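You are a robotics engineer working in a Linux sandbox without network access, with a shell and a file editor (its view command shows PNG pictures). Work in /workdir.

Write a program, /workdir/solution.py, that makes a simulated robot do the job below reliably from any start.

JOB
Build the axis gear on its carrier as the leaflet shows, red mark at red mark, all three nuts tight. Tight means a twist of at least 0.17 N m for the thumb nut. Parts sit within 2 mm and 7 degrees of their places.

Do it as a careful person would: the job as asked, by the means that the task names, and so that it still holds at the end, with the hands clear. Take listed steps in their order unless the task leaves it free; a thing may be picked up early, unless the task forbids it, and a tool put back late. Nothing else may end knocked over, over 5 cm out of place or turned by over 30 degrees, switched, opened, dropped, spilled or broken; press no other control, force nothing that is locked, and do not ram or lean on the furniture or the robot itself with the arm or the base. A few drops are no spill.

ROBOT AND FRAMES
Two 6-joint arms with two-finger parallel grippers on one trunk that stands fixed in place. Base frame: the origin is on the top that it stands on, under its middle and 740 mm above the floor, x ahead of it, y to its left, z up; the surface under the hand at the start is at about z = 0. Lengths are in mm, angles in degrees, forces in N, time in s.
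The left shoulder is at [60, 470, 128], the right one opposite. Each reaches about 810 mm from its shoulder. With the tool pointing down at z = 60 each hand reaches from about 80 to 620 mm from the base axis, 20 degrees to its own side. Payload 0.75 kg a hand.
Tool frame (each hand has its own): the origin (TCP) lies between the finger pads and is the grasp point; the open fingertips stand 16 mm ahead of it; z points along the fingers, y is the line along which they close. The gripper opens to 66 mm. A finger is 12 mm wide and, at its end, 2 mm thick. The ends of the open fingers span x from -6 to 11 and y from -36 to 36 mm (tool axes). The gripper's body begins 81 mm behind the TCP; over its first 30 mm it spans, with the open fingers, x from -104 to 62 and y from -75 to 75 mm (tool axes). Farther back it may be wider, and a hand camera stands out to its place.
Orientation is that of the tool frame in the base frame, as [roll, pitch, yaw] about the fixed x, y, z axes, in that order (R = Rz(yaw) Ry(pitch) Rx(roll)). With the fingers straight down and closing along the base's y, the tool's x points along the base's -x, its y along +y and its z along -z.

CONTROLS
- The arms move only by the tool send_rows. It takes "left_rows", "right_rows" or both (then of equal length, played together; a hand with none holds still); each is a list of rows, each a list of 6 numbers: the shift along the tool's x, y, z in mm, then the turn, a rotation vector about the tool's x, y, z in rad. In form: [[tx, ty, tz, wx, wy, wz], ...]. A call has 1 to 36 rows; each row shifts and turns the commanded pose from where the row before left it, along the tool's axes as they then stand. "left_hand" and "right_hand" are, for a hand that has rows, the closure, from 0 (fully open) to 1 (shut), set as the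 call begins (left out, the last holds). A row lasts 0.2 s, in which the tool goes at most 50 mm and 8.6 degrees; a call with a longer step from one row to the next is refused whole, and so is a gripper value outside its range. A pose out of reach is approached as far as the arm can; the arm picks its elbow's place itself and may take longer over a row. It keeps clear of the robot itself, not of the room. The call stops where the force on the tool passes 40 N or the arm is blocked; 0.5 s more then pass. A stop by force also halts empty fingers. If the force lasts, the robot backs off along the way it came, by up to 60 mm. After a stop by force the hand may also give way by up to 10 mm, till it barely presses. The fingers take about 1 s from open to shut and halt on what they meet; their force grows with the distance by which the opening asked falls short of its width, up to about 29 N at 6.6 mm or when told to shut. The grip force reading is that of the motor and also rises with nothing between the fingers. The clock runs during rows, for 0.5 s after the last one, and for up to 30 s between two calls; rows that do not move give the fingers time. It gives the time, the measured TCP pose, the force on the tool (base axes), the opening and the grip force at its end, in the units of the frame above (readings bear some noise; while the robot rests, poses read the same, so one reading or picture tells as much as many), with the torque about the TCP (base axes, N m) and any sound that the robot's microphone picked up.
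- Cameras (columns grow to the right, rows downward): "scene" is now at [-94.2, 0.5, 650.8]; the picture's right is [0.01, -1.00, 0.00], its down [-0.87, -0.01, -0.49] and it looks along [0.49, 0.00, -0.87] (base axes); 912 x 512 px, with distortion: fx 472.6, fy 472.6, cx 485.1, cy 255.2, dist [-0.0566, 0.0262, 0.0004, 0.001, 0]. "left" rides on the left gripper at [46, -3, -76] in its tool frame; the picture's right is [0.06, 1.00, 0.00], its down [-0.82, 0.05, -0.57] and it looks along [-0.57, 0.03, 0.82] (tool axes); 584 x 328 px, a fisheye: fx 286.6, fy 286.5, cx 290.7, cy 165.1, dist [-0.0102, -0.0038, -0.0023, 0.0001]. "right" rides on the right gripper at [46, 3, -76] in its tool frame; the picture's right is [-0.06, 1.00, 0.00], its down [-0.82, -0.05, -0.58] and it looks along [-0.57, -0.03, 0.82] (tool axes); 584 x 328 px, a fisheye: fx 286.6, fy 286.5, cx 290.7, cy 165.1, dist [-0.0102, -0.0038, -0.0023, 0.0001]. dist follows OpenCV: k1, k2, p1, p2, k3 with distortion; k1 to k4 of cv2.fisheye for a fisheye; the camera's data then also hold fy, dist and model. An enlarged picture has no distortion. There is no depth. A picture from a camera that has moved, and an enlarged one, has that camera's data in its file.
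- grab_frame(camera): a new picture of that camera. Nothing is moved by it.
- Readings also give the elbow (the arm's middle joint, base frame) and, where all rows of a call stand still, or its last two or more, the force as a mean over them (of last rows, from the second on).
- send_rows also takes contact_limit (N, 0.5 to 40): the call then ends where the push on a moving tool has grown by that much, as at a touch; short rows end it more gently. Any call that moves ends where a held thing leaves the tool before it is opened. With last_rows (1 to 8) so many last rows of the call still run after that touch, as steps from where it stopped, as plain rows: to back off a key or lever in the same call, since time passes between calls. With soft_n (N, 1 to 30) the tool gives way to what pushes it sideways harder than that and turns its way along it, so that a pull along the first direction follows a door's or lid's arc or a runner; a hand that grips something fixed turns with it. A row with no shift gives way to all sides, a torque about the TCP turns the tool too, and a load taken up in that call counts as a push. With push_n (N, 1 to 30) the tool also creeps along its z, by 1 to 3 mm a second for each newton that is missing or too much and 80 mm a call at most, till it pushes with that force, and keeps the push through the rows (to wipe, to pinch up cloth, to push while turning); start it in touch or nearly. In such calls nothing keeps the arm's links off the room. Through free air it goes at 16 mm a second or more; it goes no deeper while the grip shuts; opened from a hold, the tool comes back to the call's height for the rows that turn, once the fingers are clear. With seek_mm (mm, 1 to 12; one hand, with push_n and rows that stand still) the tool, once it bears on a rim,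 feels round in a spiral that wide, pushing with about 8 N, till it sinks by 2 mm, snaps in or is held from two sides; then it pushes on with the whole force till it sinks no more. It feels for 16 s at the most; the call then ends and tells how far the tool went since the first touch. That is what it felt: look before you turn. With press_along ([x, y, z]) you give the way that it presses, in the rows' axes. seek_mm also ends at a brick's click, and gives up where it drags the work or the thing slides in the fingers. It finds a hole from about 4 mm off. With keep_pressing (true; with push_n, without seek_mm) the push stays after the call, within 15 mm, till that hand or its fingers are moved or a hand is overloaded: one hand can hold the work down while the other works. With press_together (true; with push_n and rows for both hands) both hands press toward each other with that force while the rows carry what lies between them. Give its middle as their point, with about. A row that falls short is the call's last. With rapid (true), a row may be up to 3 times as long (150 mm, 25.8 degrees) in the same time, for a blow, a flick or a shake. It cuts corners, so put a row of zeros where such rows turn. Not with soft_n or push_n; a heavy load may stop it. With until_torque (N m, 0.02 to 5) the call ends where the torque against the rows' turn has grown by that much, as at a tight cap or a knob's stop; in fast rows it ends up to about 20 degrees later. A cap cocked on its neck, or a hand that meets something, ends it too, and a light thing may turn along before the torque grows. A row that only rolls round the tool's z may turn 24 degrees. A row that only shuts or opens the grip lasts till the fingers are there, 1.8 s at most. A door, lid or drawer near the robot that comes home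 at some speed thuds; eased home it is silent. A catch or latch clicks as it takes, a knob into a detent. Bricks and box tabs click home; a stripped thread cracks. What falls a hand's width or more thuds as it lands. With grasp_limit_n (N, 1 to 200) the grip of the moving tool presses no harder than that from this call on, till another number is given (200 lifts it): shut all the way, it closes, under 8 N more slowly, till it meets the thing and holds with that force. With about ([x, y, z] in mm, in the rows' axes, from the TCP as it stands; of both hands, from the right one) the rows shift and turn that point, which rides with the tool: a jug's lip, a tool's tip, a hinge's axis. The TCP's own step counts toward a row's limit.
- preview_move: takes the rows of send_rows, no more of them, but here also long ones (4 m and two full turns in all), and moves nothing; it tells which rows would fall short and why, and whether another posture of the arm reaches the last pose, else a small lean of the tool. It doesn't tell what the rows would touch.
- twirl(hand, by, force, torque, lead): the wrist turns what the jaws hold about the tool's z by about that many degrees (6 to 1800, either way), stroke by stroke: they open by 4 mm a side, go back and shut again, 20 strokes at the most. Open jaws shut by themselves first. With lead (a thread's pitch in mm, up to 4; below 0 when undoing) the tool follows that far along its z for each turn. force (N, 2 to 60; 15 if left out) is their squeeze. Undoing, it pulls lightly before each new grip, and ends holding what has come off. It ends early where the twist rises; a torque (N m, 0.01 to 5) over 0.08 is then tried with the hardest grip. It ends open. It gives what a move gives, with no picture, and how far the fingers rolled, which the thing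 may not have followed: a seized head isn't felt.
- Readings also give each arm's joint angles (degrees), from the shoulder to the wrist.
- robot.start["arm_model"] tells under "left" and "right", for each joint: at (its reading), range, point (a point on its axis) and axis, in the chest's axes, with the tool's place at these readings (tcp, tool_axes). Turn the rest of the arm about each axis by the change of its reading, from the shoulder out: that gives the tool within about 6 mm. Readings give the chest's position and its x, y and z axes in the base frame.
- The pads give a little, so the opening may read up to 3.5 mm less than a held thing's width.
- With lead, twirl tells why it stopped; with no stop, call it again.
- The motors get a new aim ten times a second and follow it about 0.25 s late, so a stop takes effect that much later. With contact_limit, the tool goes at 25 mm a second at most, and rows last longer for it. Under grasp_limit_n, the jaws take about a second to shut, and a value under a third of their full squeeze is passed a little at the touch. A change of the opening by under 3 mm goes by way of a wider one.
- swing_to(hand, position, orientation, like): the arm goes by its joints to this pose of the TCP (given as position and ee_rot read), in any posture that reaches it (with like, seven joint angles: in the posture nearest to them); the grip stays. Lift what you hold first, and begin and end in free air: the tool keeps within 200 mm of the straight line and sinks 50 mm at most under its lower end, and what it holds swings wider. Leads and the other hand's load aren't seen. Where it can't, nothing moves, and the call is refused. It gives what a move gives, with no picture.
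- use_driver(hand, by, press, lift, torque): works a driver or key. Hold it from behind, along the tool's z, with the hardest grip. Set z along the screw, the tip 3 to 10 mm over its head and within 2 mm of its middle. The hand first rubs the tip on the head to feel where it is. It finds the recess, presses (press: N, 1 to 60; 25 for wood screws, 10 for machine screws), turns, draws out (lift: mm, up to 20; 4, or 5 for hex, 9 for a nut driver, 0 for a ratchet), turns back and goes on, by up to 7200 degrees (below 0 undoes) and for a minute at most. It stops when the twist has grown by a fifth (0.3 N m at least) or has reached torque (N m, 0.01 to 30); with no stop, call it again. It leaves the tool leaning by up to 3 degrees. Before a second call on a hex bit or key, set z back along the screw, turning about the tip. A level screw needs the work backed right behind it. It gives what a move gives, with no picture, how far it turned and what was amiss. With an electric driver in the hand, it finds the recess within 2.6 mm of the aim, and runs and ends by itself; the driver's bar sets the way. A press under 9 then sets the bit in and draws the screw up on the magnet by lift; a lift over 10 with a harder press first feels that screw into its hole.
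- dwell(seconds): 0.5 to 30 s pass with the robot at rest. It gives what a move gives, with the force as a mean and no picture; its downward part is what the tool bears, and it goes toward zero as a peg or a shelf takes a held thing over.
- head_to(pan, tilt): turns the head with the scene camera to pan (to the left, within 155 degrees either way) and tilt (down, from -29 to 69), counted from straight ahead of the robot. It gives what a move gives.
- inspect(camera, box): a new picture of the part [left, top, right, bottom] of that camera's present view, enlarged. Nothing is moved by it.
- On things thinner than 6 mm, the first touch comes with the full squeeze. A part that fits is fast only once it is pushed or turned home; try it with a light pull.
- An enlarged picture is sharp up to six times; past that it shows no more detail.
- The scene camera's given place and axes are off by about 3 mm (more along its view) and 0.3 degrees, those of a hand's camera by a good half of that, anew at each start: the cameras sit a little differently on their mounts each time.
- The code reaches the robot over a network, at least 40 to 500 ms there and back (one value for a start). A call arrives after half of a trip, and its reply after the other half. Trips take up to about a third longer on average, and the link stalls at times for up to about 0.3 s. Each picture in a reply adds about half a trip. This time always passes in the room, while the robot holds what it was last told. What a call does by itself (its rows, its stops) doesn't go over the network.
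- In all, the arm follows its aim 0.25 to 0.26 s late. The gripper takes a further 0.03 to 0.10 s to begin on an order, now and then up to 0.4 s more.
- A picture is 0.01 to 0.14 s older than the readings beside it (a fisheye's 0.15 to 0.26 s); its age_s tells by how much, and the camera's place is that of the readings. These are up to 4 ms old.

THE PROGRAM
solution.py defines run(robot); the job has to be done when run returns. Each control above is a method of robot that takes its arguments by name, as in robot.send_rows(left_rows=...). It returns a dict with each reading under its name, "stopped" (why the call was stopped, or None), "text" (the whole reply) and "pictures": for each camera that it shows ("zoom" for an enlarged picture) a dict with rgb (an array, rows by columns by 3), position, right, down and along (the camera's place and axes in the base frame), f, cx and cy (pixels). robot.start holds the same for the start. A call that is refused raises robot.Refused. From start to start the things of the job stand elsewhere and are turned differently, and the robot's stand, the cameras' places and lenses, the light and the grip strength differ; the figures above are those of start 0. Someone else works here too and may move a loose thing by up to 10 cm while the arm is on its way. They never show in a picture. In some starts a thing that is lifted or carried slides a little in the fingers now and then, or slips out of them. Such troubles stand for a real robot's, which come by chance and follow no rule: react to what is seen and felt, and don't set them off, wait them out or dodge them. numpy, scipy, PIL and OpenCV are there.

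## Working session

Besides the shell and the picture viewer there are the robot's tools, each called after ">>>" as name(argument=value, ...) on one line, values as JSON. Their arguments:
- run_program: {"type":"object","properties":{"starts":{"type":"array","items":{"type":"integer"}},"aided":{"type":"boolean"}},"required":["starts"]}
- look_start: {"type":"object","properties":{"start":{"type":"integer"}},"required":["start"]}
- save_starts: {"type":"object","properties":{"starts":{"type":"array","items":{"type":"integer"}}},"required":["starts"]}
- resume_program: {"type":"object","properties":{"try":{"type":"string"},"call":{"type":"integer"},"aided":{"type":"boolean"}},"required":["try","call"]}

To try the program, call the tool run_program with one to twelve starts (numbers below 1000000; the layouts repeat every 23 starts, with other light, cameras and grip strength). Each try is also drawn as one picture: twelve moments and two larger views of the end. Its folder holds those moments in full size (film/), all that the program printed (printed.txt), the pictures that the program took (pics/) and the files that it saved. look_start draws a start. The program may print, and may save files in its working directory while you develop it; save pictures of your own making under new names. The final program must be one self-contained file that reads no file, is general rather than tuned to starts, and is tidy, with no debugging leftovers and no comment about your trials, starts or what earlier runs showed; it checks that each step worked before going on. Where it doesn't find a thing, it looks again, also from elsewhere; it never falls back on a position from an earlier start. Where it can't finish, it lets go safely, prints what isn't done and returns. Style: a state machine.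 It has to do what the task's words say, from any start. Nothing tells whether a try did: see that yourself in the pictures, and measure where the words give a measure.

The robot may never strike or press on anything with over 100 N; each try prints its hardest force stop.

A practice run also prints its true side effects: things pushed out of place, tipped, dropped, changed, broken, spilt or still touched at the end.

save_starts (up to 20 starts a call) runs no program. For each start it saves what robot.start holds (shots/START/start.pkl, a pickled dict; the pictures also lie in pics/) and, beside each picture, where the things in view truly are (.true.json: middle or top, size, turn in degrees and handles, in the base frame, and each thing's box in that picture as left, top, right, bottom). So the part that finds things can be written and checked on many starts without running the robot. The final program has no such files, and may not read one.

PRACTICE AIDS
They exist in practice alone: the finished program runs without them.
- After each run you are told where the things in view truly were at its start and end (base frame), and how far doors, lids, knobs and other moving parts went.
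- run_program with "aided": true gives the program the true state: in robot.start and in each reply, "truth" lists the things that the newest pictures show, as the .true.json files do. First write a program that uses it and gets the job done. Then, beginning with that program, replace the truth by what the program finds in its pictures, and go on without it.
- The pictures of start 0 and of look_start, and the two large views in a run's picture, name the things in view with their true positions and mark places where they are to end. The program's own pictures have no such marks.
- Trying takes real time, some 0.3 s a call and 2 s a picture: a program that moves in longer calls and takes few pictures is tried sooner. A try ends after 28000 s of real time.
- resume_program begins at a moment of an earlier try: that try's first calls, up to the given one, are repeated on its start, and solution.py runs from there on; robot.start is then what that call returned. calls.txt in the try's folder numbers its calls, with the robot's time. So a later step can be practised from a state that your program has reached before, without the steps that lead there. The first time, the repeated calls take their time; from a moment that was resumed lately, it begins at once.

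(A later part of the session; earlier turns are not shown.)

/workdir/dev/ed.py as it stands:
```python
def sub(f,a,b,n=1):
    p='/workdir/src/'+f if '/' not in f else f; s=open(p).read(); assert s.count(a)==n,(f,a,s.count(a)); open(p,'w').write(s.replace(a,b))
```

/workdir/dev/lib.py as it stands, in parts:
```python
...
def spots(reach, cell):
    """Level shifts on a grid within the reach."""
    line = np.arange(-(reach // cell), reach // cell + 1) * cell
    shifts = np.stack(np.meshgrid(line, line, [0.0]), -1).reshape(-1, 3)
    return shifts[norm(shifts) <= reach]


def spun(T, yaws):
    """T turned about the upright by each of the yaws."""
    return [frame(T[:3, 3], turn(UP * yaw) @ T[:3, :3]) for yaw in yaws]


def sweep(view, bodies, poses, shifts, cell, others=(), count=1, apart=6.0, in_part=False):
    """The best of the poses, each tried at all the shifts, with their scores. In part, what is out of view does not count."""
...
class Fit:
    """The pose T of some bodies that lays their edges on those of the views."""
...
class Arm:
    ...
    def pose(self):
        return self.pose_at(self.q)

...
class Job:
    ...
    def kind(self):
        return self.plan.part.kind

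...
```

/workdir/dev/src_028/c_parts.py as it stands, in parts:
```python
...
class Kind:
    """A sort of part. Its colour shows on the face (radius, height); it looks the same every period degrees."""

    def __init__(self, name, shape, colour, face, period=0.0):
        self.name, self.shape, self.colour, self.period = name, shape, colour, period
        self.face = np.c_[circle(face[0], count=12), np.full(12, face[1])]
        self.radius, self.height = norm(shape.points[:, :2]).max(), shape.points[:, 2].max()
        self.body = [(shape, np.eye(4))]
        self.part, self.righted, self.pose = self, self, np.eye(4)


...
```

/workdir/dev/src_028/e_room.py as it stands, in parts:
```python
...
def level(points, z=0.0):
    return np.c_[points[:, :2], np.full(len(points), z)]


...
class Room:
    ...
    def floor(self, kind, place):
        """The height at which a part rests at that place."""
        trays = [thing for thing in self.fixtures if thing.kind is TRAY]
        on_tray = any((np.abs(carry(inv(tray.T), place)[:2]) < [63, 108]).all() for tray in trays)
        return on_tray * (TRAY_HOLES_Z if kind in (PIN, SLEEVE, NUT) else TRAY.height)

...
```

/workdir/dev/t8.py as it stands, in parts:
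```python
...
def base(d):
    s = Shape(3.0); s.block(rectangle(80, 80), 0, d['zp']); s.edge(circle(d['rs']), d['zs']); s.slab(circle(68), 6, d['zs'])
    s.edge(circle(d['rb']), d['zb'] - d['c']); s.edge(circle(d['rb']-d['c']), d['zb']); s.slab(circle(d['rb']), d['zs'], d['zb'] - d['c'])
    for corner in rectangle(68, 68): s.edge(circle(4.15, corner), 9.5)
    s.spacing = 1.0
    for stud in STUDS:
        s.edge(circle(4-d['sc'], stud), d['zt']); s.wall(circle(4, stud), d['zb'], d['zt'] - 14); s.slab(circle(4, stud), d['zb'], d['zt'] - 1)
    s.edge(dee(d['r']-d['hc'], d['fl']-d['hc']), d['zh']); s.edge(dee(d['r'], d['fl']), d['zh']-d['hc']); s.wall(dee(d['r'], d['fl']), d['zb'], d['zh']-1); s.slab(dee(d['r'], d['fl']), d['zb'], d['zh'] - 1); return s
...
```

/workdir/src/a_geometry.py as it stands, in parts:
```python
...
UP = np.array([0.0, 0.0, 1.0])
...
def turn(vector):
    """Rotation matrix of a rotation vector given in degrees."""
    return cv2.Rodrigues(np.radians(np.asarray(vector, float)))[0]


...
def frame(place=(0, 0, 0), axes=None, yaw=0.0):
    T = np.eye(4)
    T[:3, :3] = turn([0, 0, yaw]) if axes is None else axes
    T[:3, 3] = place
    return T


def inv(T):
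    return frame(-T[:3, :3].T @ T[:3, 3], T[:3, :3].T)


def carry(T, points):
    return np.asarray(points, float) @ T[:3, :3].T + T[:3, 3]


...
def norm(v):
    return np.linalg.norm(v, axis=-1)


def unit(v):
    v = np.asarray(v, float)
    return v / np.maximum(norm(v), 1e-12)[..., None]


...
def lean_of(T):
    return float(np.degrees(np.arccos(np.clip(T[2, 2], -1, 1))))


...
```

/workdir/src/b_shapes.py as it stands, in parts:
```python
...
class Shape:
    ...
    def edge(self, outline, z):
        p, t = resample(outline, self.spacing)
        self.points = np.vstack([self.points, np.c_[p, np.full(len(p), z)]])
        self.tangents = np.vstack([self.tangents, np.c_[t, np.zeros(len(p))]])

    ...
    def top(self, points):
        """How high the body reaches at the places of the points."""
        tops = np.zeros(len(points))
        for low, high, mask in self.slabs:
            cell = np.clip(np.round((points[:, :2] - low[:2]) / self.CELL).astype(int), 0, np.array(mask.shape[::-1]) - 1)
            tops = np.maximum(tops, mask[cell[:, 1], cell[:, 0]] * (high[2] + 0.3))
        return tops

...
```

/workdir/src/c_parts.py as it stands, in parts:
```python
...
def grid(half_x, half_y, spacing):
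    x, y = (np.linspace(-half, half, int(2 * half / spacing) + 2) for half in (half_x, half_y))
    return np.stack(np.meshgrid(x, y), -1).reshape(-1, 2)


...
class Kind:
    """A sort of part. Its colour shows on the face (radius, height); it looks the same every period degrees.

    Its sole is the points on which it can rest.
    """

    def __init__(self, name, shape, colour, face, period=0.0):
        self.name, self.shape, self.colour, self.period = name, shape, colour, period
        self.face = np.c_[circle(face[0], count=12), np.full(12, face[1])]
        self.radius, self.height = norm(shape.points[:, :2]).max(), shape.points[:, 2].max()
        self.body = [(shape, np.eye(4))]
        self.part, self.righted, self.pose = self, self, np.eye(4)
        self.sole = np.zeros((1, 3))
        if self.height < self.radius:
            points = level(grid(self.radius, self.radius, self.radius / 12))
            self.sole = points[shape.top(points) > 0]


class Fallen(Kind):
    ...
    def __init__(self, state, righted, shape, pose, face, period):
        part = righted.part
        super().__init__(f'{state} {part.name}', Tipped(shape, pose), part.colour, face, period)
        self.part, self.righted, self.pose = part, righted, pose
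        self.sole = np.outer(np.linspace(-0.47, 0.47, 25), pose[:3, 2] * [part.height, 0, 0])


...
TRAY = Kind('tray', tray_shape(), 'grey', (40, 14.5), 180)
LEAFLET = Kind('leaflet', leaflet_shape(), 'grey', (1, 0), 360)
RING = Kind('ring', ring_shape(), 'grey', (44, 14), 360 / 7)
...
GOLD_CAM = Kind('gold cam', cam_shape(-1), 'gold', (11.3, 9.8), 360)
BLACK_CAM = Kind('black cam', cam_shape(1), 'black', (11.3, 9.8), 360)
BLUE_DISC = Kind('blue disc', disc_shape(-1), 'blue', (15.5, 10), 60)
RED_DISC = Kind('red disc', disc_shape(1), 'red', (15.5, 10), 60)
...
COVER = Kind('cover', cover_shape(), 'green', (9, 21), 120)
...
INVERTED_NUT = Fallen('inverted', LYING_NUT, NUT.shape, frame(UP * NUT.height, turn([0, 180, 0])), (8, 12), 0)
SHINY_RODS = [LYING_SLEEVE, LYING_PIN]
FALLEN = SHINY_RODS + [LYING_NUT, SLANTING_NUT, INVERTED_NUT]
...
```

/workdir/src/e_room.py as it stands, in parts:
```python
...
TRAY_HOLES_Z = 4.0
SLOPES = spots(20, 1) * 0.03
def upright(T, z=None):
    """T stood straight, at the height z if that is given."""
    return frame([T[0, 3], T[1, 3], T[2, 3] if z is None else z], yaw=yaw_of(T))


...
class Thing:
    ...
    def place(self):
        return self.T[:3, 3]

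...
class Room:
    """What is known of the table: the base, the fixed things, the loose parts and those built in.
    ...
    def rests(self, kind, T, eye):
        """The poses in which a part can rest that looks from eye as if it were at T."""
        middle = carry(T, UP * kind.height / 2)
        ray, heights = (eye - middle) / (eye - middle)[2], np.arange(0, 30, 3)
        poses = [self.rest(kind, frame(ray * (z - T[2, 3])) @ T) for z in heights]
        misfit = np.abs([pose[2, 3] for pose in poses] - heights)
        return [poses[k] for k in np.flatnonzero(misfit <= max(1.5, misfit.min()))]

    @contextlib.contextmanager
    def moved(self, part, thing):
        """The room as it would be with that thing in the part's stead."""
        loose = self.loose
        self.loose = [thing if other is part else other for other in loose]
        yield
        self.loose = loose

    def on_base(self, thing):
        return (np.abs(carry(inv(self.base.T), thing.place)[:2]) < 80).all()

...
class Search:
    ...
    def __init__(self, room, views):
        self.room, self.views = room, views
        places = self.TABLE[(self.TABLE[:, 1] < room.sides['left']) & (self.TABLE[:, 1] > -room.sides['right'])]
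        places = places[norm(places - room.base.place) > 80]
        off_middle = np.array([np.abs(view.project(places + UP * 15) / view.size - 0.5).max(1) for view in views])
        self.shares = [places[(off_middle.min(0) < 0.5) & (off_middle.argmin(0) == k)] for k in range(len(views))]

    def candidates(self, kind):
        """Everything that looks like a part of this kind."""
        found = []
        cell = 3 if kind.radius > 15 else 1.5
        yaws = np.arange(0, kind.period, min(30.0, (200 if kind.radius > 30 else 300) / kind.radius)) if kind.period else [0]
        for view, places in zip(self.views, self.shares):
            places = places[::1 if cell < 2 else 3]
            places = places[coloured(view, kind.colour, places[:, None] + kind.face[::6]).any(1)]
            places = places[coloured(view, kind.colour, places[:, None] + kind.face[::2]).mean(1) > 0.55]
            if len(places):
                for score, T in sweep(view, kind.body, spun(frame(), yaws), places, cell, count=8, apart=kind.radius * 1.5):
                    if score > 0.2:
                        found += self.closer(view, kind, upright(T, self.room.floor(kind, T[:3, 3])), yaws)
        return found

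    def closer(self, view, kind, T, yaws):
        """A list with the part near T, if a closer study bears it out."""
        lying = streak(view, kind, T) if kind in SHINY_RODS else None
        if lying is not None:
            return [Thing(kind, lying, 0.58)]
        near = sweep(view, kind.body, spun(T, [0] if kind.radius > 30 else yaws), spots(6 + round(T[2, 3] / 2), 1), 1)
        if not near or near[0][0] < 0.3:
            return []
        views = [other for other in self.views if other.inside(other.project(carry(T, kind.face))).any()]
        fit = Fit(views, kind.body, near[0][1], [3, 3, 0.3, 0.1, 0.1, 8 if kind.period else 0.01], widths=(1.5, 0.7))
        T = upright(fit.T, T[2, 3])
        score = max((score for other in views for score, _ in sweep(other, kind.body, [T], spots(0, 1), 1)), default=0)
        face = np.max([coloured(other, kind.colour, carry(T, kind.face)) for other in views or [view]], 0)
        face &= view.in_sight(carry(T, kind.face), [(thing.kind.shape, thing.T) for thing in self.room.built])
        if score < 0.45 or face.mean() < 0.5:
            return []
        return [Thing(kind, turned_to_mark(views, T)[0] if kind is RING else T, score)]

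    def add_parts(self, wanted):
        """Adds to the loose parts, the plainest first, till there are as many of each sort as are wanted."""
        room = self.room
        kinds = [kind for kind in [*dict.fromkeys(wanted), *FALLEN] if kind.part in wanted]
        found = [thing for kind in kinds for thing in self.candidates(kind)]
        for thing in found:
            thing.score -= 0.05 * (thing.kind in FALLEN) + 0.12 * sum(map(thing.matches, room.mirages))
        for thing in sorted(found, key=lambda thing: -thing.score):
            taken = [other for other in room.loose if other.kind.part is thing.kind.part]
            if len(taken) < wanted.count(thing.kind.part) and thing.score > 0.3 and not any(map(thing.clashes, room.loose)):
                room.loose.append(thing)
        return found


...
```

```bash
cd /workdir; cat src/f_arm.py; cat dev/t69.py; cat dev/x_exp5.py; cat dev/x_exp8.py; cat dev/t67.py
```

```text
# ---------------------------------------------------------------- arms

UPPER_ARM, FOREARM, HAND_LENGTH = float(np.hypot(300, 60)), 300.0, 200.0
KINK = bearing([300, 60])
JOINT_RANGE = np.array([[-170, -98, 24, -60, 15, -166], [170, 66, 170, 60, 120, 166]], float)
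JAW = 66.0
DOWNWARD = np.diag([-1.0, 1.0, -1.0])
STILL = [0.0] * 6
PIVOT = np.array([4.0, 0.0, 0.0])
RUN_UP = np.array([0.85, 1.0, 1.0, -1.3, 1.2, 1.6])
SAG = np.array([[0, 0, 0], [0.03, -0.9, 0], [-0.75, 0.35, 0], [0, 0, 0.2], [0.2, -0.4, 0], [0, 0, 0]])
DRAG = np.array([0.22, 0.35, 0.48, 0.15, 0.2, 0.3])
DOUBT = 1.5


# Cross-sections of a finger: z, x from and to, and y from and to (outward from its pad).
FINGER = np.array([[15.5, -0.5, 9.7, 0, 2], [0, -5.5, 12, 0, 8], [-20, -13, 17, 1.5, 17], [-43, -22, 23, 4, 24],
                   [-55, -26, 28, 6, 27], [-72, -26, 28, 6, 27]])


def finger_section(z, side, opening, margin=0.0):
    """Corners, in the tool frame, of a finger's cross-section."""
    x0, x1, y0, y1 = (np.interp(-z, -FINGER[:, 0], FINGER[:, k]) + margin * (-1) ** k for k in (1, 2, 3, 4))
    return np.array([[x, side * (opening / 2 + y), z] for x, y in ((x0, y0), (x1, y0), (x1, y1), (x0, y1))])


def tool_pose(place, yaw=0.0, lean=0.0):
    """Fingers down, the camera looking along yaw; lean swings the fingertips that way."""
    return frame(place, turn([0, 0, yaw]) @ turn([0, -lean, 0]) @ DOWNWARD)


def raised(T, height):
    return frame(T[:3, 3] + UP * height, T[:3, :3])


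def lag(q, way):
    """How far the command must lie beyond joints q that arrive briskly from the given side."""
    reach = UPPER_ARM * np.sin(np.radians(q[1] + KINK)) + FOREARM * np.sin(np.radians(q[1] + q[2]))
    return SAG @ [1, reach / 500, q[3] / 30] + DRAG * way


class Arm:
    """One arm. Joint vectors are in the motors' readings; poses are true ones unless called read.

    Mishaps are the poses for which the arm was bound when something went wrong in the present step.
    """
    ERROR_SPREAD = np.array([0.7, 0.7, 0.7, 3, 3, 3, 6, 6, 4, 2, 2, 2, 0.25, 0.25, 0.25])

    def __init__(self, robot, side):
        self.robot, self.side = robot, side
        self.sign = 1 if side == 'right' else -1
        self.shoulder = SHOULDERS[side]
        self.errors = np.zeros(15)
        self.sightings, self.mishaps, self.off_centre = [], [], 0.0
        self.take(robot.start)
        self.bound = self.read
        self.lens = robot.start['pictures'][side]
        self.mount = inv(self.read) @ View(self.lens).T
        self.closure, self.wall, self.habit = 0.0, np.inf, np.zeros(6)
        self.forget()
        self.lose_track()

    # kinematics

    def forward(self, q):
        s = self.sign
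        base = turn([0, 0, s * q[0]])
        fore = base @ turn([0, q[1] + q[2], 0])
        hand = fore @ turn([0, 0, s * q[3]]) @ turn([0, q[4], 0]) @ turn([0, 0, s * q[5]])
        elbow = self.shoulder + base @ turn([0, q[1] + KINK, 0])[:, 2] * UPPER_ARM
        return frame(elbow + fore[:, 2] * FOREARM + hand[:, 2] * HAND_LENGTH, hand)

    def backward(self, T):
        """Joints of the elbow-up posture at T, or None."""
        wrist = T[:3, 3] - HAND_LENGTH * T[:3, 2] - self.shoulder
        cosine = (wrist @ wrist - UPPER_ARM ** 2 - FOREARM ** 2) / (2 * UPPER_ARM * FOREARM)
        if abs(cosine) > 1:
            return None
        bend = np.arccos(cosine)
        upper = bearing([wrist[2], norm(wrist[:2])]) - bearing([UPPER_ARM + FOREARM * cosine, FOREARM * np.sin(bend)])
        q = [bearing(wrist), upper - KINK, np.degrees(bend) + KINK]
        hand = (turn([0, 0, q[0]]) @ turn([0, q[1] + q[2], 0])).T @ T[:3, :3]
        q += [bearing(hand[:, 2]), np.degrees(np.arccos(hand[2, 2])), bearing([-hand[2, 0], hand[2, 1]])]
        return np.array(q) * [self.sign, 1, 1, self.sign, 1, self.sign]

    def pose_at(self, q):
        return frame(self.errors[6:9]) @ self.forward(q + self.errors[:6]) @ frame([0, self.off_centre, 0])

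    def camera_at(self, q, errors=None):
        errors = self.errors if errors is None else errors
        return nudge(frame(errors[6:9]) @ self.forward(q + errors[:6]) @ self.mount, errors[9:])

    def joints_for(self, T, roll=None):
        """Joints that bring the tool to T (or to its place and axis, with this roll); None if out of range."""
        q = self.backward(frame(-self.errors[6:9]) @ T @ frame([0, -self.off_centre, 0]))
        if q is None:
            return None
        q -= self.errors[:6]
        q[5] = wrap(q[5]) if roll is None else roll
        return q if self.allows(q) else None

    def allows(self, q):
        """Whether the joints are in range and the elbow keeps off the wall at this arm's side."""
        elbow = abs(self.shoulder[1]) - UPPER_ARM * np.sin(np.radians(q[1] + KINK)) * np.sin(np.radians(q[0]))
        return elbow < self.wall - 55 and ((q >= JOINT_RANGE[0]) & (q <= JOINT_RANGE[1])).all()

    @property
    def pose(self):
        return self.pose_at(self.q)

    # readings

    def take(self, reply):
        side = self.side
        self.reply, self.width = reply, reply[side + '_grip_width']
        self.push, self.twist = reply[side + '_contact_force'][2], reply[side + '_torque'][2]
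        axes = Rotation.from_euler('xyz', reply[side + '_ee_rot'], degrees=True).as_matrix()
        self.read = frame(reply[side + '_position'], axes)
        q = np.delete(reply[side + '_joint angles'], 2)
        T = self.forward(q)
        J = np.stack([step_between(T, self.forward(q + d)) / 0.01 for d in np.eye(6) * 0.01], 1)
        self.q = q + np.linalg.solve(J.T @ J + np.eye(6), J.T @ step_between(T, self.read))

    def look(self, place, radius):
        """A picture of the hand camera once the arm is at rest, enlarged to a ball of that radius."""
        self.take(self.robot.dwell(seconds=0.5))
        lens = View(self.lens)
        lens.T = self.camera_at(self.q)
        view = View(self.robot.inspect(camera=self.side, box=lens.box(place, radius))['pictures']['zoom'])
        view.q, view.offset = self.q, inv(self.forward(self.q) @ self.mount) @ view.T
        view.T = self.camera_at(view.q) @ view.offset
        for side in (-1, 1):
            for levels in ((16.5, 0), (0, -20), (-20, -43), (-43, -55, -62)):
                view.cover(carry(self.pose, np.vstack([finger_section(z, side, self.width, 0.8) for z in levels])))
        return view

    def calibrate(self, view, seen, base):
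        """Improves the arm's errors by a view that shows the base, whose pose is known, at the pose seen."""
        self.sightings.append((view.q, view.offset @ inv(view.T) @ seen))

        def misfit(errors):
            steps = [step_between(base, self.camera_at(q, errors) @ T) for q, T in self.sightings[-24:]]
            return np.r_[np.ravel(steps / np.array([0.5, 0.5, 0.7, 0.2, 0.2, 0.2])), errors / self.ERROR_SPREAD]
        self.errors = least_squares(misfit, self.errors, loss='soft_l1', f_scale=2.0, max_nfev=12).x

    # moves

    def solve(self, T, roll=None):
        q = self.joints_for(T, roll)
        if q is None:
            raise Trouble('a pose is out of reach')
        return q

    def line(self, start, goal, stride):
        """Joint vectors along the straight line from one to another, with a shorter first and last step."""
        A, B = self.pose_at(start), self.pose_at(goal)
        swing = max(norm(step_between(A, B)[3:]), np.abs(goal - start)[[0, 5]].max())
        steps = max(norm(B[:3, 3] - A[:3, 3]) / stride, swing / min(stride / 2.5, 18))
        shares = np.r_[0.5, np.ones(int(steps)), 0.5] if steps > 0.6 else np.ones(1)
        path = []
        for k in np.cumsum(shares)[:-1] / shares.sum():
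            z = unit(A[:3, 2] * (1 - k) + B[:3, 2] * k)
            y = unit(np.cross(z, [1, 0, 0]))
            T = frame(A[:3, 3] * (1 - k) + B[:3, 3] * k, np.c_[np.cross(y, z), y, z])
            between = start * (1 - k) + goal * k
            q = self.joints_for(T, between[5])
            path.append(between if q is None else q)
        return path + [goal]

    def path(self, poses, stride, start=None):
        """Joint vectors through the poses in straight lines, with a pause at each corner."""
        path = [self.aim if start is None else start]
        for q in map(self.solve, poses):
            if np.abs(q - path[-1]).max() > 0.01:
                path += path[1:][-1:] + self.line(path[-1], q, stride)
        return path[1:] or path

    def swoop(self, goal, rise, stride, beyond=0.0):
        """A path from rise above the goal down through it, on which each joint always arrives from the same side."""
        heights = np.linspace(rise, -beyond, max(3, int((rise + beyond) / stride) + 1) + 1)
        down, bottom = np.array([self.solve(raised(goal, height)) for height in heights]), self.solve(goal)
        idle = np.abs(bottom - down[0]) < 0.6
        down[:, idle] = bottom[idle]
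        here = self.pose_at(self.aim)
        short = goal[2, 3] + rise - here[2, 3]
        up = self.path([raised(here, short)], 25.0) if short > 3 else []
        return up + [down[0] - idle * RUN_UP * k for k in (1, 1, 0.67, 0.33)] + list(down)

    @property
    def roll(self):
        """The wrist's aim, counted clockwise from above."""
        return self.sign * self.aim[5]

    def orbit(self, places, rolls):
        """A path on which the upright hand has the middle of its pads at these places, with these rolls."""
        rolled = [self.solve(tool_pose(place), self.sign * roll) for place, roll in zip(places, rolls)]
        return [self.solve(frame(place, self.pose_at(q)[:3, :3]) @ frame(-PIVOT), q[5]) for place, q in zip(places, rolled)]

    def stroke(self, roll, sink):
        """A path that rolls the hand about its pads up to that roll, sinking meanwhile."""
        shares = np.linspace(0, 1, int(abs(roll - self.roll) / 23) + 2)[1:]
        start = carry(self.pose_at(self.aim), PIVOT)
        return self.orbit(start - np.outer(shares, UP * sink), self.roll + shares * (roll - self.roll))

    def hop(self, place, roll):
        """A path that rolls the hand back through the air; its pads always come down on the place in the same way."""
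        shares = np.linspace(0, 1, max(4, int(abs(roll + 92 - self.roll) / 23) + 1) + 1)[1:]
        start, back = carry(self.pose_at(self.aim), PIVOT), np.array([3, 2, 1, 0])
        rising = start + np.outer(np.minimum(1, shares * len(shares) / 3.5), place + UP * 12 - start)
        return self.orbit([*rising, *(place + np.outer(back, UP * 3.3))],
                          [*(self.roll + shares * (roll + 92 - self.roll)), *(roll + 23 * back)])

    def rows(self, path, dragging):
        """Rows that lead the joints along the path, each commanded ahead by its lag."""
        rows = []
        for q in path:
            self.way = np.where(np.abs(q - self.aim) > 0.04, np.sign(q - self.aim), self.way) * dragging
            self.aim = q
            goal = self.forward(q + lag(q, self.way) + self.trim)
            step = step_between(self.command, goal)
            for left in range(int(max(norm(step[:3]) / 120, norm(step[3:]) / 24)) + 1, 0, -1):
                step = step_between(self.command, goal) / left
                rows.append([*map(float, step[:3]), *map(float, np.radians(step[3:]))])
                self.command = nudge(self.command, step)
        return rows

    def open_to(self, opening):
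        """Sets the opening that the next call begins with."""
        self.closure = float(np.clip(1 - opening / JAW, 0, 1))

    def play(self, rows, **options):
        """Plays the rows. Tells whether nothing stopped them."""
        for first in range(0, len(rows), 36):
            orders = {self.side + '_rows': rows[first:first + 36], self.side + '_hand': self.closure}
            self.take(self.robot.send_rows(**orders, **options))
            if self.reply['stopped'] or 'out of reach' in self.reply['text']:
                self.lose_track()
                return False
        return True

    def follow(self, path, dragging=True, **options):
        self.parked = False
        rows = self.rows(path, dragging)
        long = any(norm(np.array(row[:3])) > 49 or norm(np.array(row[3:])) > 0.147 for row in rows)
        return self.play(rows, rapid=bool(long), **options)

    def go(self, path, dragging=True):
        if not self.follow(path, dragging):
            raise Trouble(f'the {self.side} arm fell short: {self.reply["stopped"] or "out of reach"}')

    def grip(self, opening):
        self.open_to(opening)
        self.play([STILL])

    def lose_track(self):
        """Guesses the command from where the arm stands, after a call that left it unknown."""
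        self.way, self.on_track, self.parked = np.zeros(6), False, False
        self.aim = np.clip(self.q, JOINT_RANGE[0] + 1, JOINT_RANGE[1] - 1)
        self.command = self.forward(self.q + lag(self.q, self.way) + self.trim)

    def regain_track(self):
        """Makes the command known again by naming a pose outright. The hand must be in free air."""
        T = self.forward(self.aim + lag(self.aim, self.way) + self.trim)
        angles = Rotation.from_matrix(T[:3, :3]).as_euler('xyz', degrees=True)
        self.take(self.robot.swing_to(hand=self.side, position=T[:3, 3].tolist(), orientation=angles.tolist(),
                                      like=np.insert(self.aim, 2, 0).tolist()))
        self.command, self.on_track = T, True

    def miss(self, point):
        """How far a point of the tool has come to rest from its aim."""
        return carry(self.pose, point) - carry(self.pose_at(self.aim), point)

    def forget(self, doubt=DOUBT):
        """Drops the trim, which holds for one place only; doubt is how far the next miss counts against its scatter."""
        self.trim, self.doubt = self.habit, doubt

    def mend(self):
        """Takes what the joints fell short of their aim into the next command, and a share of it into all later ones."""
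        short, gain = self.aim - self.q, self.doubt / (self.doubt + 1)
        if self.doubt == DOUBT:
            self.habit = self.habit + 0.3 * np.clip(short, -1, 1)
        self.trim, self.doubt = self.trim + gain * short, gain + 0.15
from ckl import *
import sys,time
WORDS={'pin ring':'ring','ring pin':'pin','roller sleeve':'sleeve','carrier cover':'cover'}
def scene(st):
    L=log(29,st); E=[l for l in L if l['tag']=='end']; tr=E[0]['truth']; tr=tr['things'] if isinstance(tr,dict) else tr
    job=ck(29,st,int(sorted(glob.glob(rundir(29,st)+'/ck/*_end.pkl'))[0].split('/')[-1][:4]),'end')
    V=[vw(l) for l in E]
    first=ck(29,st,19,'calibrate').room; off=np.median([t.place[:2]-min((np.array(x['centre'][:2]) for x in truth(st)),key=lambda c:norm(c-t.place[:2])) for t in first.loose if t.kind is not NUT],0)
    tr=[(WORDS.get(t['name'],t['name']),np.array(t['centre'])+np.r_[off,0],t['tilt']) for t in tr]
    return job,V,tr,L
def centre(t): return carry(t.T@t.kind.pose,UP*t.kind.part.height/2)
if __name__=='__main__':
  for st in map(int,sys.argv[1:]):
    job,V,tr,L=scene(st); room=job.room; old=list(room.loose)
    t0=time.time(); S=Survey(room,V[0],V[1:13]); f=S.find_parts([k for k,_ in job.steps]); S.find_strangers()
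    print(st,'%.0fs'%(time.time()-t0),'want',len(job.steps),'got',len(room.loose))
    for n,c,tilt in tr:
        if any(t.kind.name==n and norm(centre(t)-c)<5 for t in old+room.built): continue
        m=[t for t in room.loose if t.kind.part.name==n and norm((centre(t)-c)[:2])<20]
        print('   ',n,c.round(),'tilt',tilt,'->',' '.join('%s %s s%.2f'%(t.kind.name,(centre(t)-c).round(1),t.score) for t in m) or 'MISSED')
    for t in room.loose:
        if not any(norm(centre(t)-centre(o))<5 for o in old) and not any(t.kind.part.name==n and norm((centre(t)-c)[:2])<20 for n,c,_ in tr): print('    extra',t.kind.name,t.place.round(),'s%.2f'%t.score)
import os
START=int(os.getcwd().split('start')[-1])
DROPS={125:(PIN,NUT),126:(PIN,SLEEVE),130:(PIN,NUT),133:(PIN,COVER),135:(NUT,PIN),136:(PIN,SLEEVE)}
BLIND={135:COVER,136:NUT,133:BLACK_CAM}
def PATCH0(job):
    old=Job.bring; done=set()
    def bring(self):
        if self.kind in DROPS.get(START,()) and self.kind not in done:
            done.add(self.kind); arm=self.arm; T=reachable_height(arm,arm.pose_at(arm.aim),arm.pose[2,3]+64); T=clear_of_pole(T)
            arm.go(arm.path([reachable_height(arm,arm.pose_at(arm.aim),T[2,3]),T],20.0)); arm.open_to(40); d=unit((self.room.base.place-T[:3,3])*[1,1,0])
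            arm.follow(arm.path([frame(d*25)@T],12.0)); arm.grip(0); say('dropped',self.kind.name); raise Trouble('injected drop')
        return old(self)
    bring.__name__='bring'; Job.bring=bring
    if START in BLIND:
        fp=Survey.find_parts
        def find_parts(s,w):
            r=fp(s,w); k=BLIND[START]; mine=[t for t in s.room.loose if t.kind is k and not s.room.on_base(t)]
            if mine: t=min(mine,key=lambda t:t.place[1]); s.room.loose.remove(t); say('blinded',k.name,t.place)
            return r
        Survey.find_parts=find_parts
import os
START=int(os.getcwd().split('start')[-1]); RNG=np.random.default_rng(START)
# start -> (steps built first, kinds dropped)
TODO={0:(0,[RING,BLUE_DISC,GOLD_CAM,RED_DISC,COVER]),1:(1,[GOLD_CAM,BLUE_DISC,BLACK_CAM,RED_DISC,COVER]),2:(1,[BLUE_DISC,RED_DISC,BLACK_CAM,GOLD_CAM,COVER]),3:(0,[RING,RED_DISC,BLACK_CAM,BLUE_DISC,COVER]),
      4:(5,[SLEEVE,PIN,NUT,SLEEVE,PIN,NUT,PIN,COVER]),5:(5,[PIN,NUT,SLEEVE,PIN,NUT,SLEEVE,PIN,NUT]),6:(8,[PIN,NUT,PIN,NUT,PIN,NUT,PIN,COVER]),7:(8,[PIN,PIN,NUT,PIN,NUT,PIN,COVER,NUT])}
def PATCH0(job):
    first,todo=TODO[START%8]; todo=list(todo); oc=Job.choose; ob=Job.bring; drops=[]; S=dict(on=False,a=RNG.uniform(0,360))
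    def choose(self):
        room=self.room
        if len(room.built)<first and not S['on']: return oc(self)
        S['on']=True; self.troubles=0
        while todo:
            kind=todo.pop(0)
            for part in sorted((t for t in room.loose if t.kind is kind),key=lambda t:norm(t.place-room.base.place)):
                ways=pickups(room,self.arms,part)
                if ways and ways[0][0]<20:
                    c,arm,grip,taking=ways[0]; self.plan=Plan(arm,part,grip,taking,part.T,c); return self.approach
        self.park(); self.robot.dwell(seconds=1.0); rep=self.robot.grab_frame(camera='scene'); whole=View(rep['pictures']['scene']); keep('end',whole,truth=rep.get('truth'),drops=drops)
        for place in Survey.TILES+[room.base.place+UP*20]:
            keep('end',View(self.robot.inspect(camera='scene',box=whole.box(place,0.17*norm(place-whole.T[:3,3]),1.78))['pictures']['zoom']))
        checkpoint(self,'end'); truth=rep.get('truth'); truth=truth['things'] if isinstance(truth,dict) else truth
        for name,P in drops:
            words={'ring':'pin ring','pin':'ring pin','sleeve':'roller sleeve','cover':'carrier cover'}.get(name,name)
            near=[np.array(t['centre']) for t in truth if t['name']==words and norm(np.array(t['centre'][:2])-P[:2])<130 and (t['tilt']>3 or KINDS[name].height<26)]
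            place=min(near,key=lambda c:norm(c[:2]-P[:2])) if near else P*[1,1,0]+UP*15
            arm=min(self.arms,key=lambda arm:norm(place-arm.shoulder)); out=bearing(place-arm.shoulder)
            poses=[viewpoint(place,d,out+swing,lean) for d in (125,150) for lean in (0,20,-20) for swing in (0,60,-60)]
            T=next((T for T in poses if awkwardness(arm,T,JAW,room.posts(),0,30)<8),None)
            if T is not None:
                try:
                    self.park(but=arm); arm.open_to(JAW); self.travel(arm,T); CTX['state']='hand'; CTX['kind']=name; arm.look(place,95); LOG[-1]['place']=place
                except Trouble as e: say('no look',e)
        self.park(); raise SystemExit
    def bring(self):
        if not S['on']: return ob(self)
        arm,room,kind,part=self.arm,self.room,self.kind,self.plan.part
        for n in range(60):
            S['a']+=137; mode=RNG.uniform()
            P=room.base.place+heading(S['a'])*RNG.uniform(45+0.4*kind.radius,88+kind.radius*.9)
            tray=[t for t in room.fixtures if t.kind is TRAY]
            if mode<.12 and tray: P=carry(tray[0].T,np.array([RNG.choice([-1,1])*RNG.uniform(55,70+.6*kind.radius),RNG.uniform(-90,90),0]))
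            elif mode<.27:
                other=RNG.choice([t for t in room.loose if t is not part]); P=other.place*[1,1,0]+heading(S['a'])*RNG.uniform(.4,1)*(kind.radius+other.kind.radius)
            if any(norm(P[:2]-Q[:2])<kind.radius+KINDS[k].radius+15 for k,Q in drops) and n<50: continue
            T0=part.T@self.plan.taking; low=max(64,*(p[3]+14 for p in room.posts(part) if norm(p[:2]-P[:2])<p[2]+kind.radius+8 and p[3]<110),0)
            G=frame(P*[1,1,0]+UP*low,turn(UP*(bearing(P-arm.shoulder)-bearing(part.place-arm.shoulder)))@T0[:3,:3])@inv(self.held)
            d=unit((P-part.place)*[1,1,0])
            if awkwardness(arm,G,40,room.posts(part),0,8)<10 and arm.joints_for(frame(d*20)@G) is not None: break
        else: G=raised(arm.pose_at(arm.aim),64); P=part.place; d=heading(0)
        self.travel(arm,G); arm.open_to(self.plan.grip.opening); self.held=None
        arm.follow(arm.path([frame(d*15)@G],10.0)); say('dropped',kind.name,P,'from base',P-room.base.place)
        drops.append((kind.name,P)); room.loose.remove(part); room.strangers=np.vstack([room.strangers,[*P[:2],kind.radius+15,48]])
        return self.choose
    def recover(self):
        self.held=None; self.plan.arm.grip(self.plan.grip.opening)
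        return self.choose
    orc=Job.recover
    def recover2(self): return recover(self) if S['on'] else orc(self)
    choose.__name__='choose'; bring.__name__='bring'; recover2.__name__='recover'; Job.choose=choose; Job.bring=bring; Job.recover=recover2
from ckl import *
import sys,time
for a in sys.argv[1:]:
  for d in sorted(glob.glob('/workdir/runs/%03d_start*'%int(a))):
    st=int(d.split('start')[-1]); L=log(int(a),st); V=[vw(l) for l in L[:13]]
    for v in V: v.covered[:]=0
    room=Room(); t=time.time(); S=Survey(room,V[0],V[1:]); f=S.find_parts([k for k,_ in STEPS]); S.find_strangers()
    print(a,st,'%.0fs'%(time.time()-t),'n',len(room.loose),' | '.join('%s %.0f %.0f s%.2f'%(t.kind.name,*t.place[:2],t.score) for t in room.loose if t.kind in FALLEN or t.score<.6),'|| rest',' '.join('%s %.0f %.0f %.2f'%(t.kind.name,*t.place[:2],t.score) for t in sorted(f,key=lambda t:-t.score) if not any(map(t.clashes,room.loose)))[:200],flush=True)
```

```bash
cd /workdir; diff dev/src_028/e_room.py src/e_room.py; diff dev/src_028/g_plan.py src/g_plan.py; cat dev/ckl.py dev/ed.py dev/build.py dev/mk.py; ls runs | tail -30; ls runs/029_start0 runs/029_start0/v | head -40
```

```text
10,13c10
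< 
< 
< def level(points, z=0.0):
<     return np.c_[points[:, :2], np.full(len(points), z)]
---
> SLOPES = spots(20, 1) * 0.03
127,131c124,142
<     def floor(self, kind, place):
<         """The height at which a part rests at that place."""
<         trays = [thing for thing in self.fixtures if thing.kind is TRAY]
<         on_tray = any((np.abs(carry(inv(tray.T), place)[:2]) < [63, 108]).all() for tray in trays)
<         return on_tray * (TRAY_HOLES_Z if kind in (PIN, SLEEVE, NUT) else TRAY.height)
---
>     def rest(self, kind, T):
>         """The pose in which a part comes to rest at T's place and turn: on the table, the base or the tray, or across an edge."""
>         T = upright(T, 0)
>         sole = carry(T, kind.sole)
>         supports = [thing for thing in [self.base] + self.fixtures + self.built[:1] if thing.kind is not LEAFLET]
>         heights = np.max([thing.kind.shape.top(carry(inv(thing.T), sole)) + thing.place[2] for thing in supports], 0)
>         if kind in (PIN, SLEEVE, NUT) and np.isclose(heights[0], TRAY.height):
>             return upright(T, TRAY_HOLES_Z)
>         middles = (heights - SLOPES @ (sole - T[:3, 3]).T).max(1)
>         k = (middles + 0.1 * norm(SLOPES)).argmin()
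>         return frame(T[:3, 3] + UP * middles[k], turn(np.degrees(np.cross(unit(SLOPES[k] + UP), UP))) @ T[:3, :3])
> 
>     def rests(self, kind, T, eye):
>         """The poses in which a part can rest that looks from eye as if it were at T."""
>         middle = carry(T, UP * kind.height / 2)
>         ray, heights = (eye - middle) / (eye - middle)[2], np.arange(0, 30, 3)
>         poses = [self.rest(kind, frame(ray * (z - T[2, 3])) @ T) for z in heights]
>         misfit = np.abs([pose[2, 3] for pose in poses] - heights)
>         return [poses[k] for k in np.flatnonzero(misfit <= max(1.5, misfit.min()))]
6a7
> TURRET_GUARD = 129.0
66a68
>        + [Grip(disc, 9, 18, 7.5, heading(30) * 24.2, 30, lean, weakness=12) for lean in LEANS]
94c96,97
<     if room < -3 or palm < 1:
---
>     turret = norm(arm.forward(q)[:2, 3] - arm.shoulder[:2]) - TURRET_GUARD
>     if room < -3 or palm < 1 or turret < 0:
97c100,101
<     cramp = 16 * max(0, 1 - min(room, palm) / wanted) ** 2 + BRUSHING * (room < 1) + (max(0, 100 - pole) / 8) ** 2
---
>     cramp = 16 * max(0, 1 - min(room, palm) / wanted) ** 2 + BRUSHING * (room < 1)
>     cramp += (max(0, 100 - pole) / 8) ** 2 + (max(0, 12 - turret) / 3) ** 2
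"""offline loader of checkpoints: from ckl import *; job=ck(run,start,call)"""
import glob,io,zlib,pickle,build
open('/workdir/dev/lib.py','w').write(build.source())
from dbg import *
class FakeRobot:
    Refused=KeyError; n=0
def _revive(o,memo):
    if id(o) in memo: return memo[id(o)]
    if isinstance(o,dict) and '__cls__' in o:
        x=memo[id(o)]=object.__new__(getattr(lib,o['__cls__'])); x.__dict__.update({k:_revive(v,memo) for k,v in o.items() if k!='__cls__'}); return x
    if type(o) is list: x=memo[id(o)]=[]; x.extend(_revive(v,memo) for v in o); return x
    if type(o) is tuple: return tuple(_revive(v,memo) for v in o)
    return o
def ck(run,start,call,state="*"):
    job=_ck(run,start,call,state)
    for a in job.arms: a.__dict__.setdefault("bound",a.read); a.__dict__.setdefault("off_centre",0.); a.__dict__.setdefault("mishaps",[])
    return job
def _ck(run,start,call,state):
    f=sorted(glob.glob(rundir(run,start)+'/ck/%04d_%s.pkl'%(call,state)))[0]
    class U(pickle.Unpickler):
        def persistent_load(s,p): return FakeRobot() if p=='robot' else KN[p[1]]
    raw=U(io.BytesIO(zlib.decompress(open(f,'rb').read()))).load(); return _revive(dict(raw)['job'],{})
def sub(f,a,b,n=1):
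    p='/workdir/src/'+f if '/' not in f else f; s=open(p).read(); assert s.count(a)==n,(f,a,s.count(a)); open(p,'w').write(s.replace(a,b))
import glob,sys
def source(): return '\n\n'.join(open(f).read() for f in sorted(glob.glob('/workdir/src/*.py')))
if __name__=='__main__':
    s=source(); open('/workdir/dev/lib.py','w').write(s)
    for f in sys.argv[1:]: s+='\n\n'+open('/workdir/dev/'+f).read()
    open('/workdir/solution.py','w').write(s); compile(s,'s','exec'); print(len(s.splitlines()),'lines')
"""python mk.py [RUN[_START] CALL] [--stop EXPR] [--at STATE] [--x file]: dev build, optionally resuming a checkpoint"""
import sys,glob,re,argparse,build
ap=argparse.ArgumentParser(); ap.add_argument('run',nargs='?'); ap.add_argument('call',nargs='?',type=int); ap.add_argument('--stop'); ap.add_argument('--at'); ap.add_argument('--x'); a=ap.parse_args()
s=build.source(); open('/workdir/dev/lib.py','w').write(s)
job=s[s.index('    # states'):]; job=job[:job.index('\ndef run(')] if '\ndef run(' in job else job
states=sorted(set(re.findall(r'def (\w+)\(self\):',job))&set(re.findall(r'self\.(\w+)\b(?![(.\[])',s)+['begin']))
ck=None
if a.run:
    r=a.run.split('_'); d=sorted(glob.glob('/workdir/runs/%03d_start%s'%(int(r[0]),r[1] if len(r)>1 else '*')))[0]
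    ck=sorted(glob.glob(d+'/ck/%04d_*.pkl'%a.call),key=lambda f:__import__('os').path.getmtime(f))[0]; print(ck)
s+='\n\nSTATES=%r\nRESUME=%r\nAT=%r\n'%(states,ck,a.at)+('STOP=lambda job,name: %s\n'%a.stop if a.stop else '')
if a.x: s+=open('/workdir/dev/'+a.x).read()
s+=open('/workdir/dev/x_dev.py').read()
open('/workdir/solution.py','w').write(s); compile(s,'s','exec'); print(states)
026_start120
026_start125
026_start128
026_start129
026_start142
026_start144
027_start160
027_start162
027_start164
027_start166
027_start168
027_start170
027_start172
027_start174
028_start160
028_start168
028_start176
028_start177
028_start178
028_start179
028_start180
028_start181
029_start0
029_start1
029_start2
029_start3
029_start4
029_start5
029_start6
029_start7
runs/029_start0:
calls.txt
ck
film
film.png
log.pkl
pics
printed.txt
solution.py
trace.txt
v

runs/029_start0/v:
0000_survey.jpg
0001_survey.jpg
0002_survey.jpg
0003_survey.jpg
0004_survey.jpg
0005_survey.jpg
0006_survey.jpg
0007_survey.jpg
0008_survey.jpg
0009_survey.jpg
0010_survey.jpg
0011_survey.jpg
0012_survey.jpg
0013_calibrate_ring.jpg
0014_calibrate_ring.jpg
0015_calibrate_ring.jpg
0016_calibrate_ring.jpg
0017_calibrate_ring.jpg
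0018_calibrate_ring.jpg
0019_calibrate_ring.jpg
0020_calibrate_ring.jpg
0021_calibrate_ring.jpg
0022_calibrate_ring.jpg
0023_approach_ring.jpg
0024_approach_ring.jpg
0025_approach_ring.jpg
0026_approach_ring.jpg
```

```bash
cd /workdir/dev
python - <<'E'
from ed import sub
sub('c_parts.py','''    """A sort of part. Its colour shows on the face (radius, height); it looks the same every period degrees.

    Its sole is the points on which it can rest.
    """
''','''    """A sort of part. Its colour shows on the face (radius, height); it looks the same every period degrees."""
''')
sub('c_parts.py','''        self.sole = np.zeros((1, 3))
        if self.height < self.radius:
            points = level(grid(self.radius, self.radius, self.radius / 12))
            self.sole = points[shape.top(points) > 0]
''','''
    @functools.cached_property
    def sole(self):
        """Points of a flat part on which it can rest."""
        points = level(grid(self.radius, self.radius, self.radius / 12))
        return points[self.shape.top(points) > 0]
''')
sub('c_parts.py','''        self.sole = np.outer(np.linspace(-0.47, 0.47, 25), pose[:3, 2] * [part.height, 0, 0])
''','')
sub('c_parts.py','''SHINY_RODS = [''','''FLAT = [RING, GOLD_CAM, BLACK_CAM, BLUE_DISC, RED_DISC, COVER]
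SHINY_RODS = [''')
s=open('/workdir/src/e_room.py').read()
a=s.index('    def rest(self, kind, T):'); b=s.index('    @contextlib.contextmanager')
s=s[:a]+'''    def floor(self, points):
        """How high the table, the tray or the base with its ring is at these points."""
        supports = [thing for thing in [self.base] + self.fixtures + self.built[:1] if thing.kind is not LEAFLET]
        tops = [(thing.kind.shape.top(carry(inv(thing.T), points)), thing.place[2]) for thing in supports]
        return np.max([(top > 0) * (top + z) for top, z in tops], 0)

    def rest(self, kind, T):
        """The pose in which a part comes to rest at T's place and turn. A flat one may lie aslant across an edge."""
        T = upright(T, 0)
        if kind not in FLAT:
            z = self.floor(T[None, :3, 3])[0]
            return upright(T, TRAY_HOLES_Z if kind is kind.part and np.isclose(z, TRAY.height) else z)
        sole = carry(T, kind.sole)
        middles = (self.floor(sole) - SLOPES @ (sole - T[:3, 3]).T).max(1)
        k = (middles + 0.1 * norm(SLOPES)).argmin()
        return frame(T[:3, 3] + UP * middles[k], turn(np.degrees(np.cross(unit(SLOPES[k] + UP), UP))) @ T[:3, :3])

    def rests(self, kind, T, eye):
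        """The poses in which a part may rest that looks from eye as if it stood on the table at T."""
        ray, heights = eye - carry(T, UP * kind.height / 2), np.arange(3, 22, 3)
        poses = [self.rest(kind, frame(ray * z / ray[2]) @ T) for z in heights]
        poses = [pose for pose, z in zip(poses, heights) if abs(pose[2, 3] - z) < 2]
        return poses + [T] * int(not poses or self.floor(T[None, :3, 3])[0] == 0)

'''+s[b:]
open('/workdir/src/e_room.py','w').write(s)
sub('e_room.py','''                    if score > 0.2:
                        found += self.closer(view, kind, upright(T, self.room.floor(kind, T[:3, 3])), yaws)
''','''                    for pose in self.room.rests(kind, T, view.T[:3, 3]) if score > 0.2 else []:
                        found += self.closer(view, kind, pose, yaws)
''')
sub('e_room.py','''        near = sweep(view, kind.body, spun(T, [0] if kind.radius > 30 else yaws), spots(6 + round(T[2, 3] / 2), 1), 1)
''','''        near = sweep(view, kind.body, [T @ frame(yaw=yaw) for yaw in ([0] if kind.radius > 30 else yaws)], spots(6, 1), 1)
''')
sub('e_room.py','''        fit = Fit(views, kind.body, near[0][1], [3, 3, 0.3, 0.1, 0.1, 8 if kind.period else 0.01], widths=(1.5, 0.7))
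        T = upright(fit.T, T[2, 3])
''','''        aslant = lean_of(T) > 1
        spread = [3, 3, *((1, 4, 4) if aslant else (0.3, 0.1, 0.1)), 8 if kind.period else 0.01]
        fit = Fit(views, kind.body, near[0][1], spread, widths=(1.5, 0.7))
        T = fit.T if aslant else upright(fit.T, T[2, 3])
''')
sub('e_room.py','''            thing.score -= 0.05 * (thing.kind in FALLEN) + 0.12''','''            thing.score -= 0.05 * (thing.kind in FALLEN or lean_of(thing.T) > 1) + 0.12''')
sub('e_room.py','norm(places - room.base.place) > 80]','norm(places - room.base.place) > 75]')
sub('e_room.py','''        return (np.abs(carry(inv(self.base.T), thing.place)[:2]) < 80).all()''','''        return norm((thing.place - self.base.place)[:2]) < RING.radius''')
E
sed -i "s/'%s %s s%.2f'%(t.kind.name,(centre(t)-c).round(1),t.score)/'%s %s lean %.0f s%.2f'%(t.kind.name,(centre(t)-c).round(1),lean_of(t.T),t.score)/" t69.py
(python t69.py 0 1 2 3 > /tmp/o1 2>&1 &  sleep 3; python t69.py 4 5 6 7 > /tmp/o2 2>&1; wait); cat /tmp/o1 /tmp/o2
```

```text
0 22s want 19 got 19
    ring [575. 273.  13.] tilt 0 -> ring [-1.2  0.6 -0.5] lean 0 s0.75
    gold cam [350.  67.   9.] tilt 19 -> gold cam [ 2.1  0.1 -4.1] lean 0 s0.51
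    blue disc [207.  42.  11.] tilt 8 -> blue disc [ 0.4 -0.  -0.8] lean 8 s0.88
    red disc [448. 329.   5.] tilt 0 -> red disc [-0.6  0.3  0. ] lean 0 s0.89
    cover [ 232. -214.   25.] tilt 0 -> cover [-4.7 -4.6  0. ] lean 0 s0.76
1 19s want 18 got 17
    gold cam [351.  39.  43.] tilt 59 -> MISSED
    blue disc [284. 187.  10.] tilt 6 -> blue disc [ 0.3  0.7 -1.7] lean 6 s0.88
    black cam [481. 256.   5.] tilt 0 -> black cam [-0.3  0.6 -0.1] lean 0 s0.85
    red disc [239. -28.  17.] tilt 5 -> red disc [-0.4  0.4 -0.4] lean 5 s0.85
    cover [ 370. -113.   19.] tilt 23 -> cover [-4.7  5.6  1.6] lean 22 s0.71
2 19s want 18 got 17
    gold cam [265.  26.  43.] tilt 32 -> MISSED
    blue disc [175. -16.  17.] tilt 4 -> blue disc [ 0.1 -1.6 -1. ] lean 5 s0.71
    black cam [458. 166.   5.] tilt 0 -> black cam [-0.8  0.7 -0.1] lean 0 s0.82
    red disc [139. 149.  10.] tilt 6 -> red disc [-0.5 -1.9 -0.5] lean 6 s0.85
    pin [66. 10. 24.] tilt 0 -> MISSED
    cover [299. -84.  24.] tilt 20 -> cover [ 3.4 -7.1 -1.6] lean 20 s0.68
3 20s want 19 got 18
    ring [199. -10.  25.] tilt 8 -> ring [ 0.3  0.2 -0.2] lean 8 s0.77
    blue disc [208. 119.  10.] tilt 6 -> blue disc [-0.1  0.2 -1.4] lean 6 s0.89
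    black cam [437.   6.   5.] tilt 0 -> black cam [ 0.5 -0.3 -0.1] lean 0 s0.84
    pin [ 158. -103.    6.] tilt 90 -> lying pin [ 1.1  0.2 -0.1] lean 0 s0.53
    sleeve [462.  40.   7.] tilt 90 -> lying sleeve [-2.3 -0.2 -0.1] lean 0 s0.53
    cover [183. -10.  11.] tilt 0 -> MISSED
4 16s want 14 got 14
    pin [365. 144.   6.] tilt 90 -> lying pin [ 1.3  1.1 -0.1] lean 0 s0.53
    pin [145. -26.   6.] tilt 90 -> lying pin [ 0.3  0.7 -0.1] lean 0 s0.53
    pin [ 502. -136.    6.] tilt 90 -> lying pin [-1.8  0.7 -0.1] lean 0 s0.42
    sleeve [211. 173.   7.] tilt 90 -> lying sleeve [ 0.7  0.5 -0.1] lean 0 s0.49
    sleeve [266. 159.  12.] tilt 109 -> lying sleeve [ 1.2  1.  -5.1] lean 0 s0.53
    cover [ 321. -115.   18.] tilt 18 -> cover [-4.4 -5.5  1. ] lean 18 s0.71
    extra inverted thumb nut [ 330. -242.    0.] s0.74
    extra inverted thumb nut [314. -53.   0.] s0.69
5 16s want 14 got 14
    pin [332. 135.   6.] tilt 90 -> lying pin [ 1.5  0.3 -0.1] lean 0 s0.53
    pin [ 158. -261.    6.] tilt 90 -> lying pin [ 0.9 -0.9 -0.1] lean 0 s0.53
    pin [389. 434.   6.] tilt 90 -> MISSED
    sleeve [210.  46.  11.] tilt 73 -> lying sleeve [ 0.9 -0.  -4.1] lean 0 s0.53
    sleeve [126. -31.   7.] tilt 90 -> lying sleeve [-0.6  1.1 -0.1] lean 0 s0.53
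    cover [ 549. -288.   11.] tilt 0 -> cover [-7.7  0.7 -0.5] lean 0 s0.82
    extra slanting thumb nut [ 373. -339.    0.] s0.70
    extra lying thumb nut [234. -91.   0.] s0.62
    extra lying thumb nut [156. -47.   0.] s0.60
    extra lying pin [ 12. 380.   0.] s0.53
6 17s want 11 got 10
    pin [ 170. -152.    6.] tilt 90 -> lying pin [ 1.1 -0.6 -0.1] lean 0 s0.53
    pin [ 166. -116.    6.] tilt 90 -> lying pin [ 1.3 -0.4 -0.1] lean 0 s0.53
    pin [473. -51.   6.] tilt 90 -> lying pin [ 0.4 -0.4 -0.1] lean 0 s0.52
    pin [110. -97.   6.] tilt 90 -> lying pin [ 1.8 -0.5 -0.1] lean 0 s0.53
    pin [342. -42.  43.] tilt 72 -> MISSED
    cover [ 351. -327.   25.] tilt 0 -> cover [-7.7  0.4  0. ] lean 0 s0.83
    extra lying thumb nut [289.  12.   0.] s0.66
    extra lying pin [ 19. 382.   0.] s0.53
    extra lying thumb nut [417. 578.   0.] s0.42
7 15s want 11 got 9
    pin [243.  12.  56.] tilt 0 -> MISSED
    pin [196.  20.  14.] tilt 90 -> lying pin [ 0.5 -1.3 -2.1] lean 0 s0.57
    pin [372.  72.   6.] tilt 90 -> lying pin [ 0.5 -0.1 -0.1] lean 0 s0.52
    pin [263. -39.  13.] tilt 70 -> lying pin [-0.7  3.5 -7.1] lean 0 s0.49
    cover [ 351. -347.   11.] tilt 0 -> cover [-5.9  5.6 -0.5] lean 0 s0.81
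    extra inverted thumb nut [ 316. -101.    0.] s0.63
    extra lying thumb nut [ 282. -372.    0.] s0.57
```

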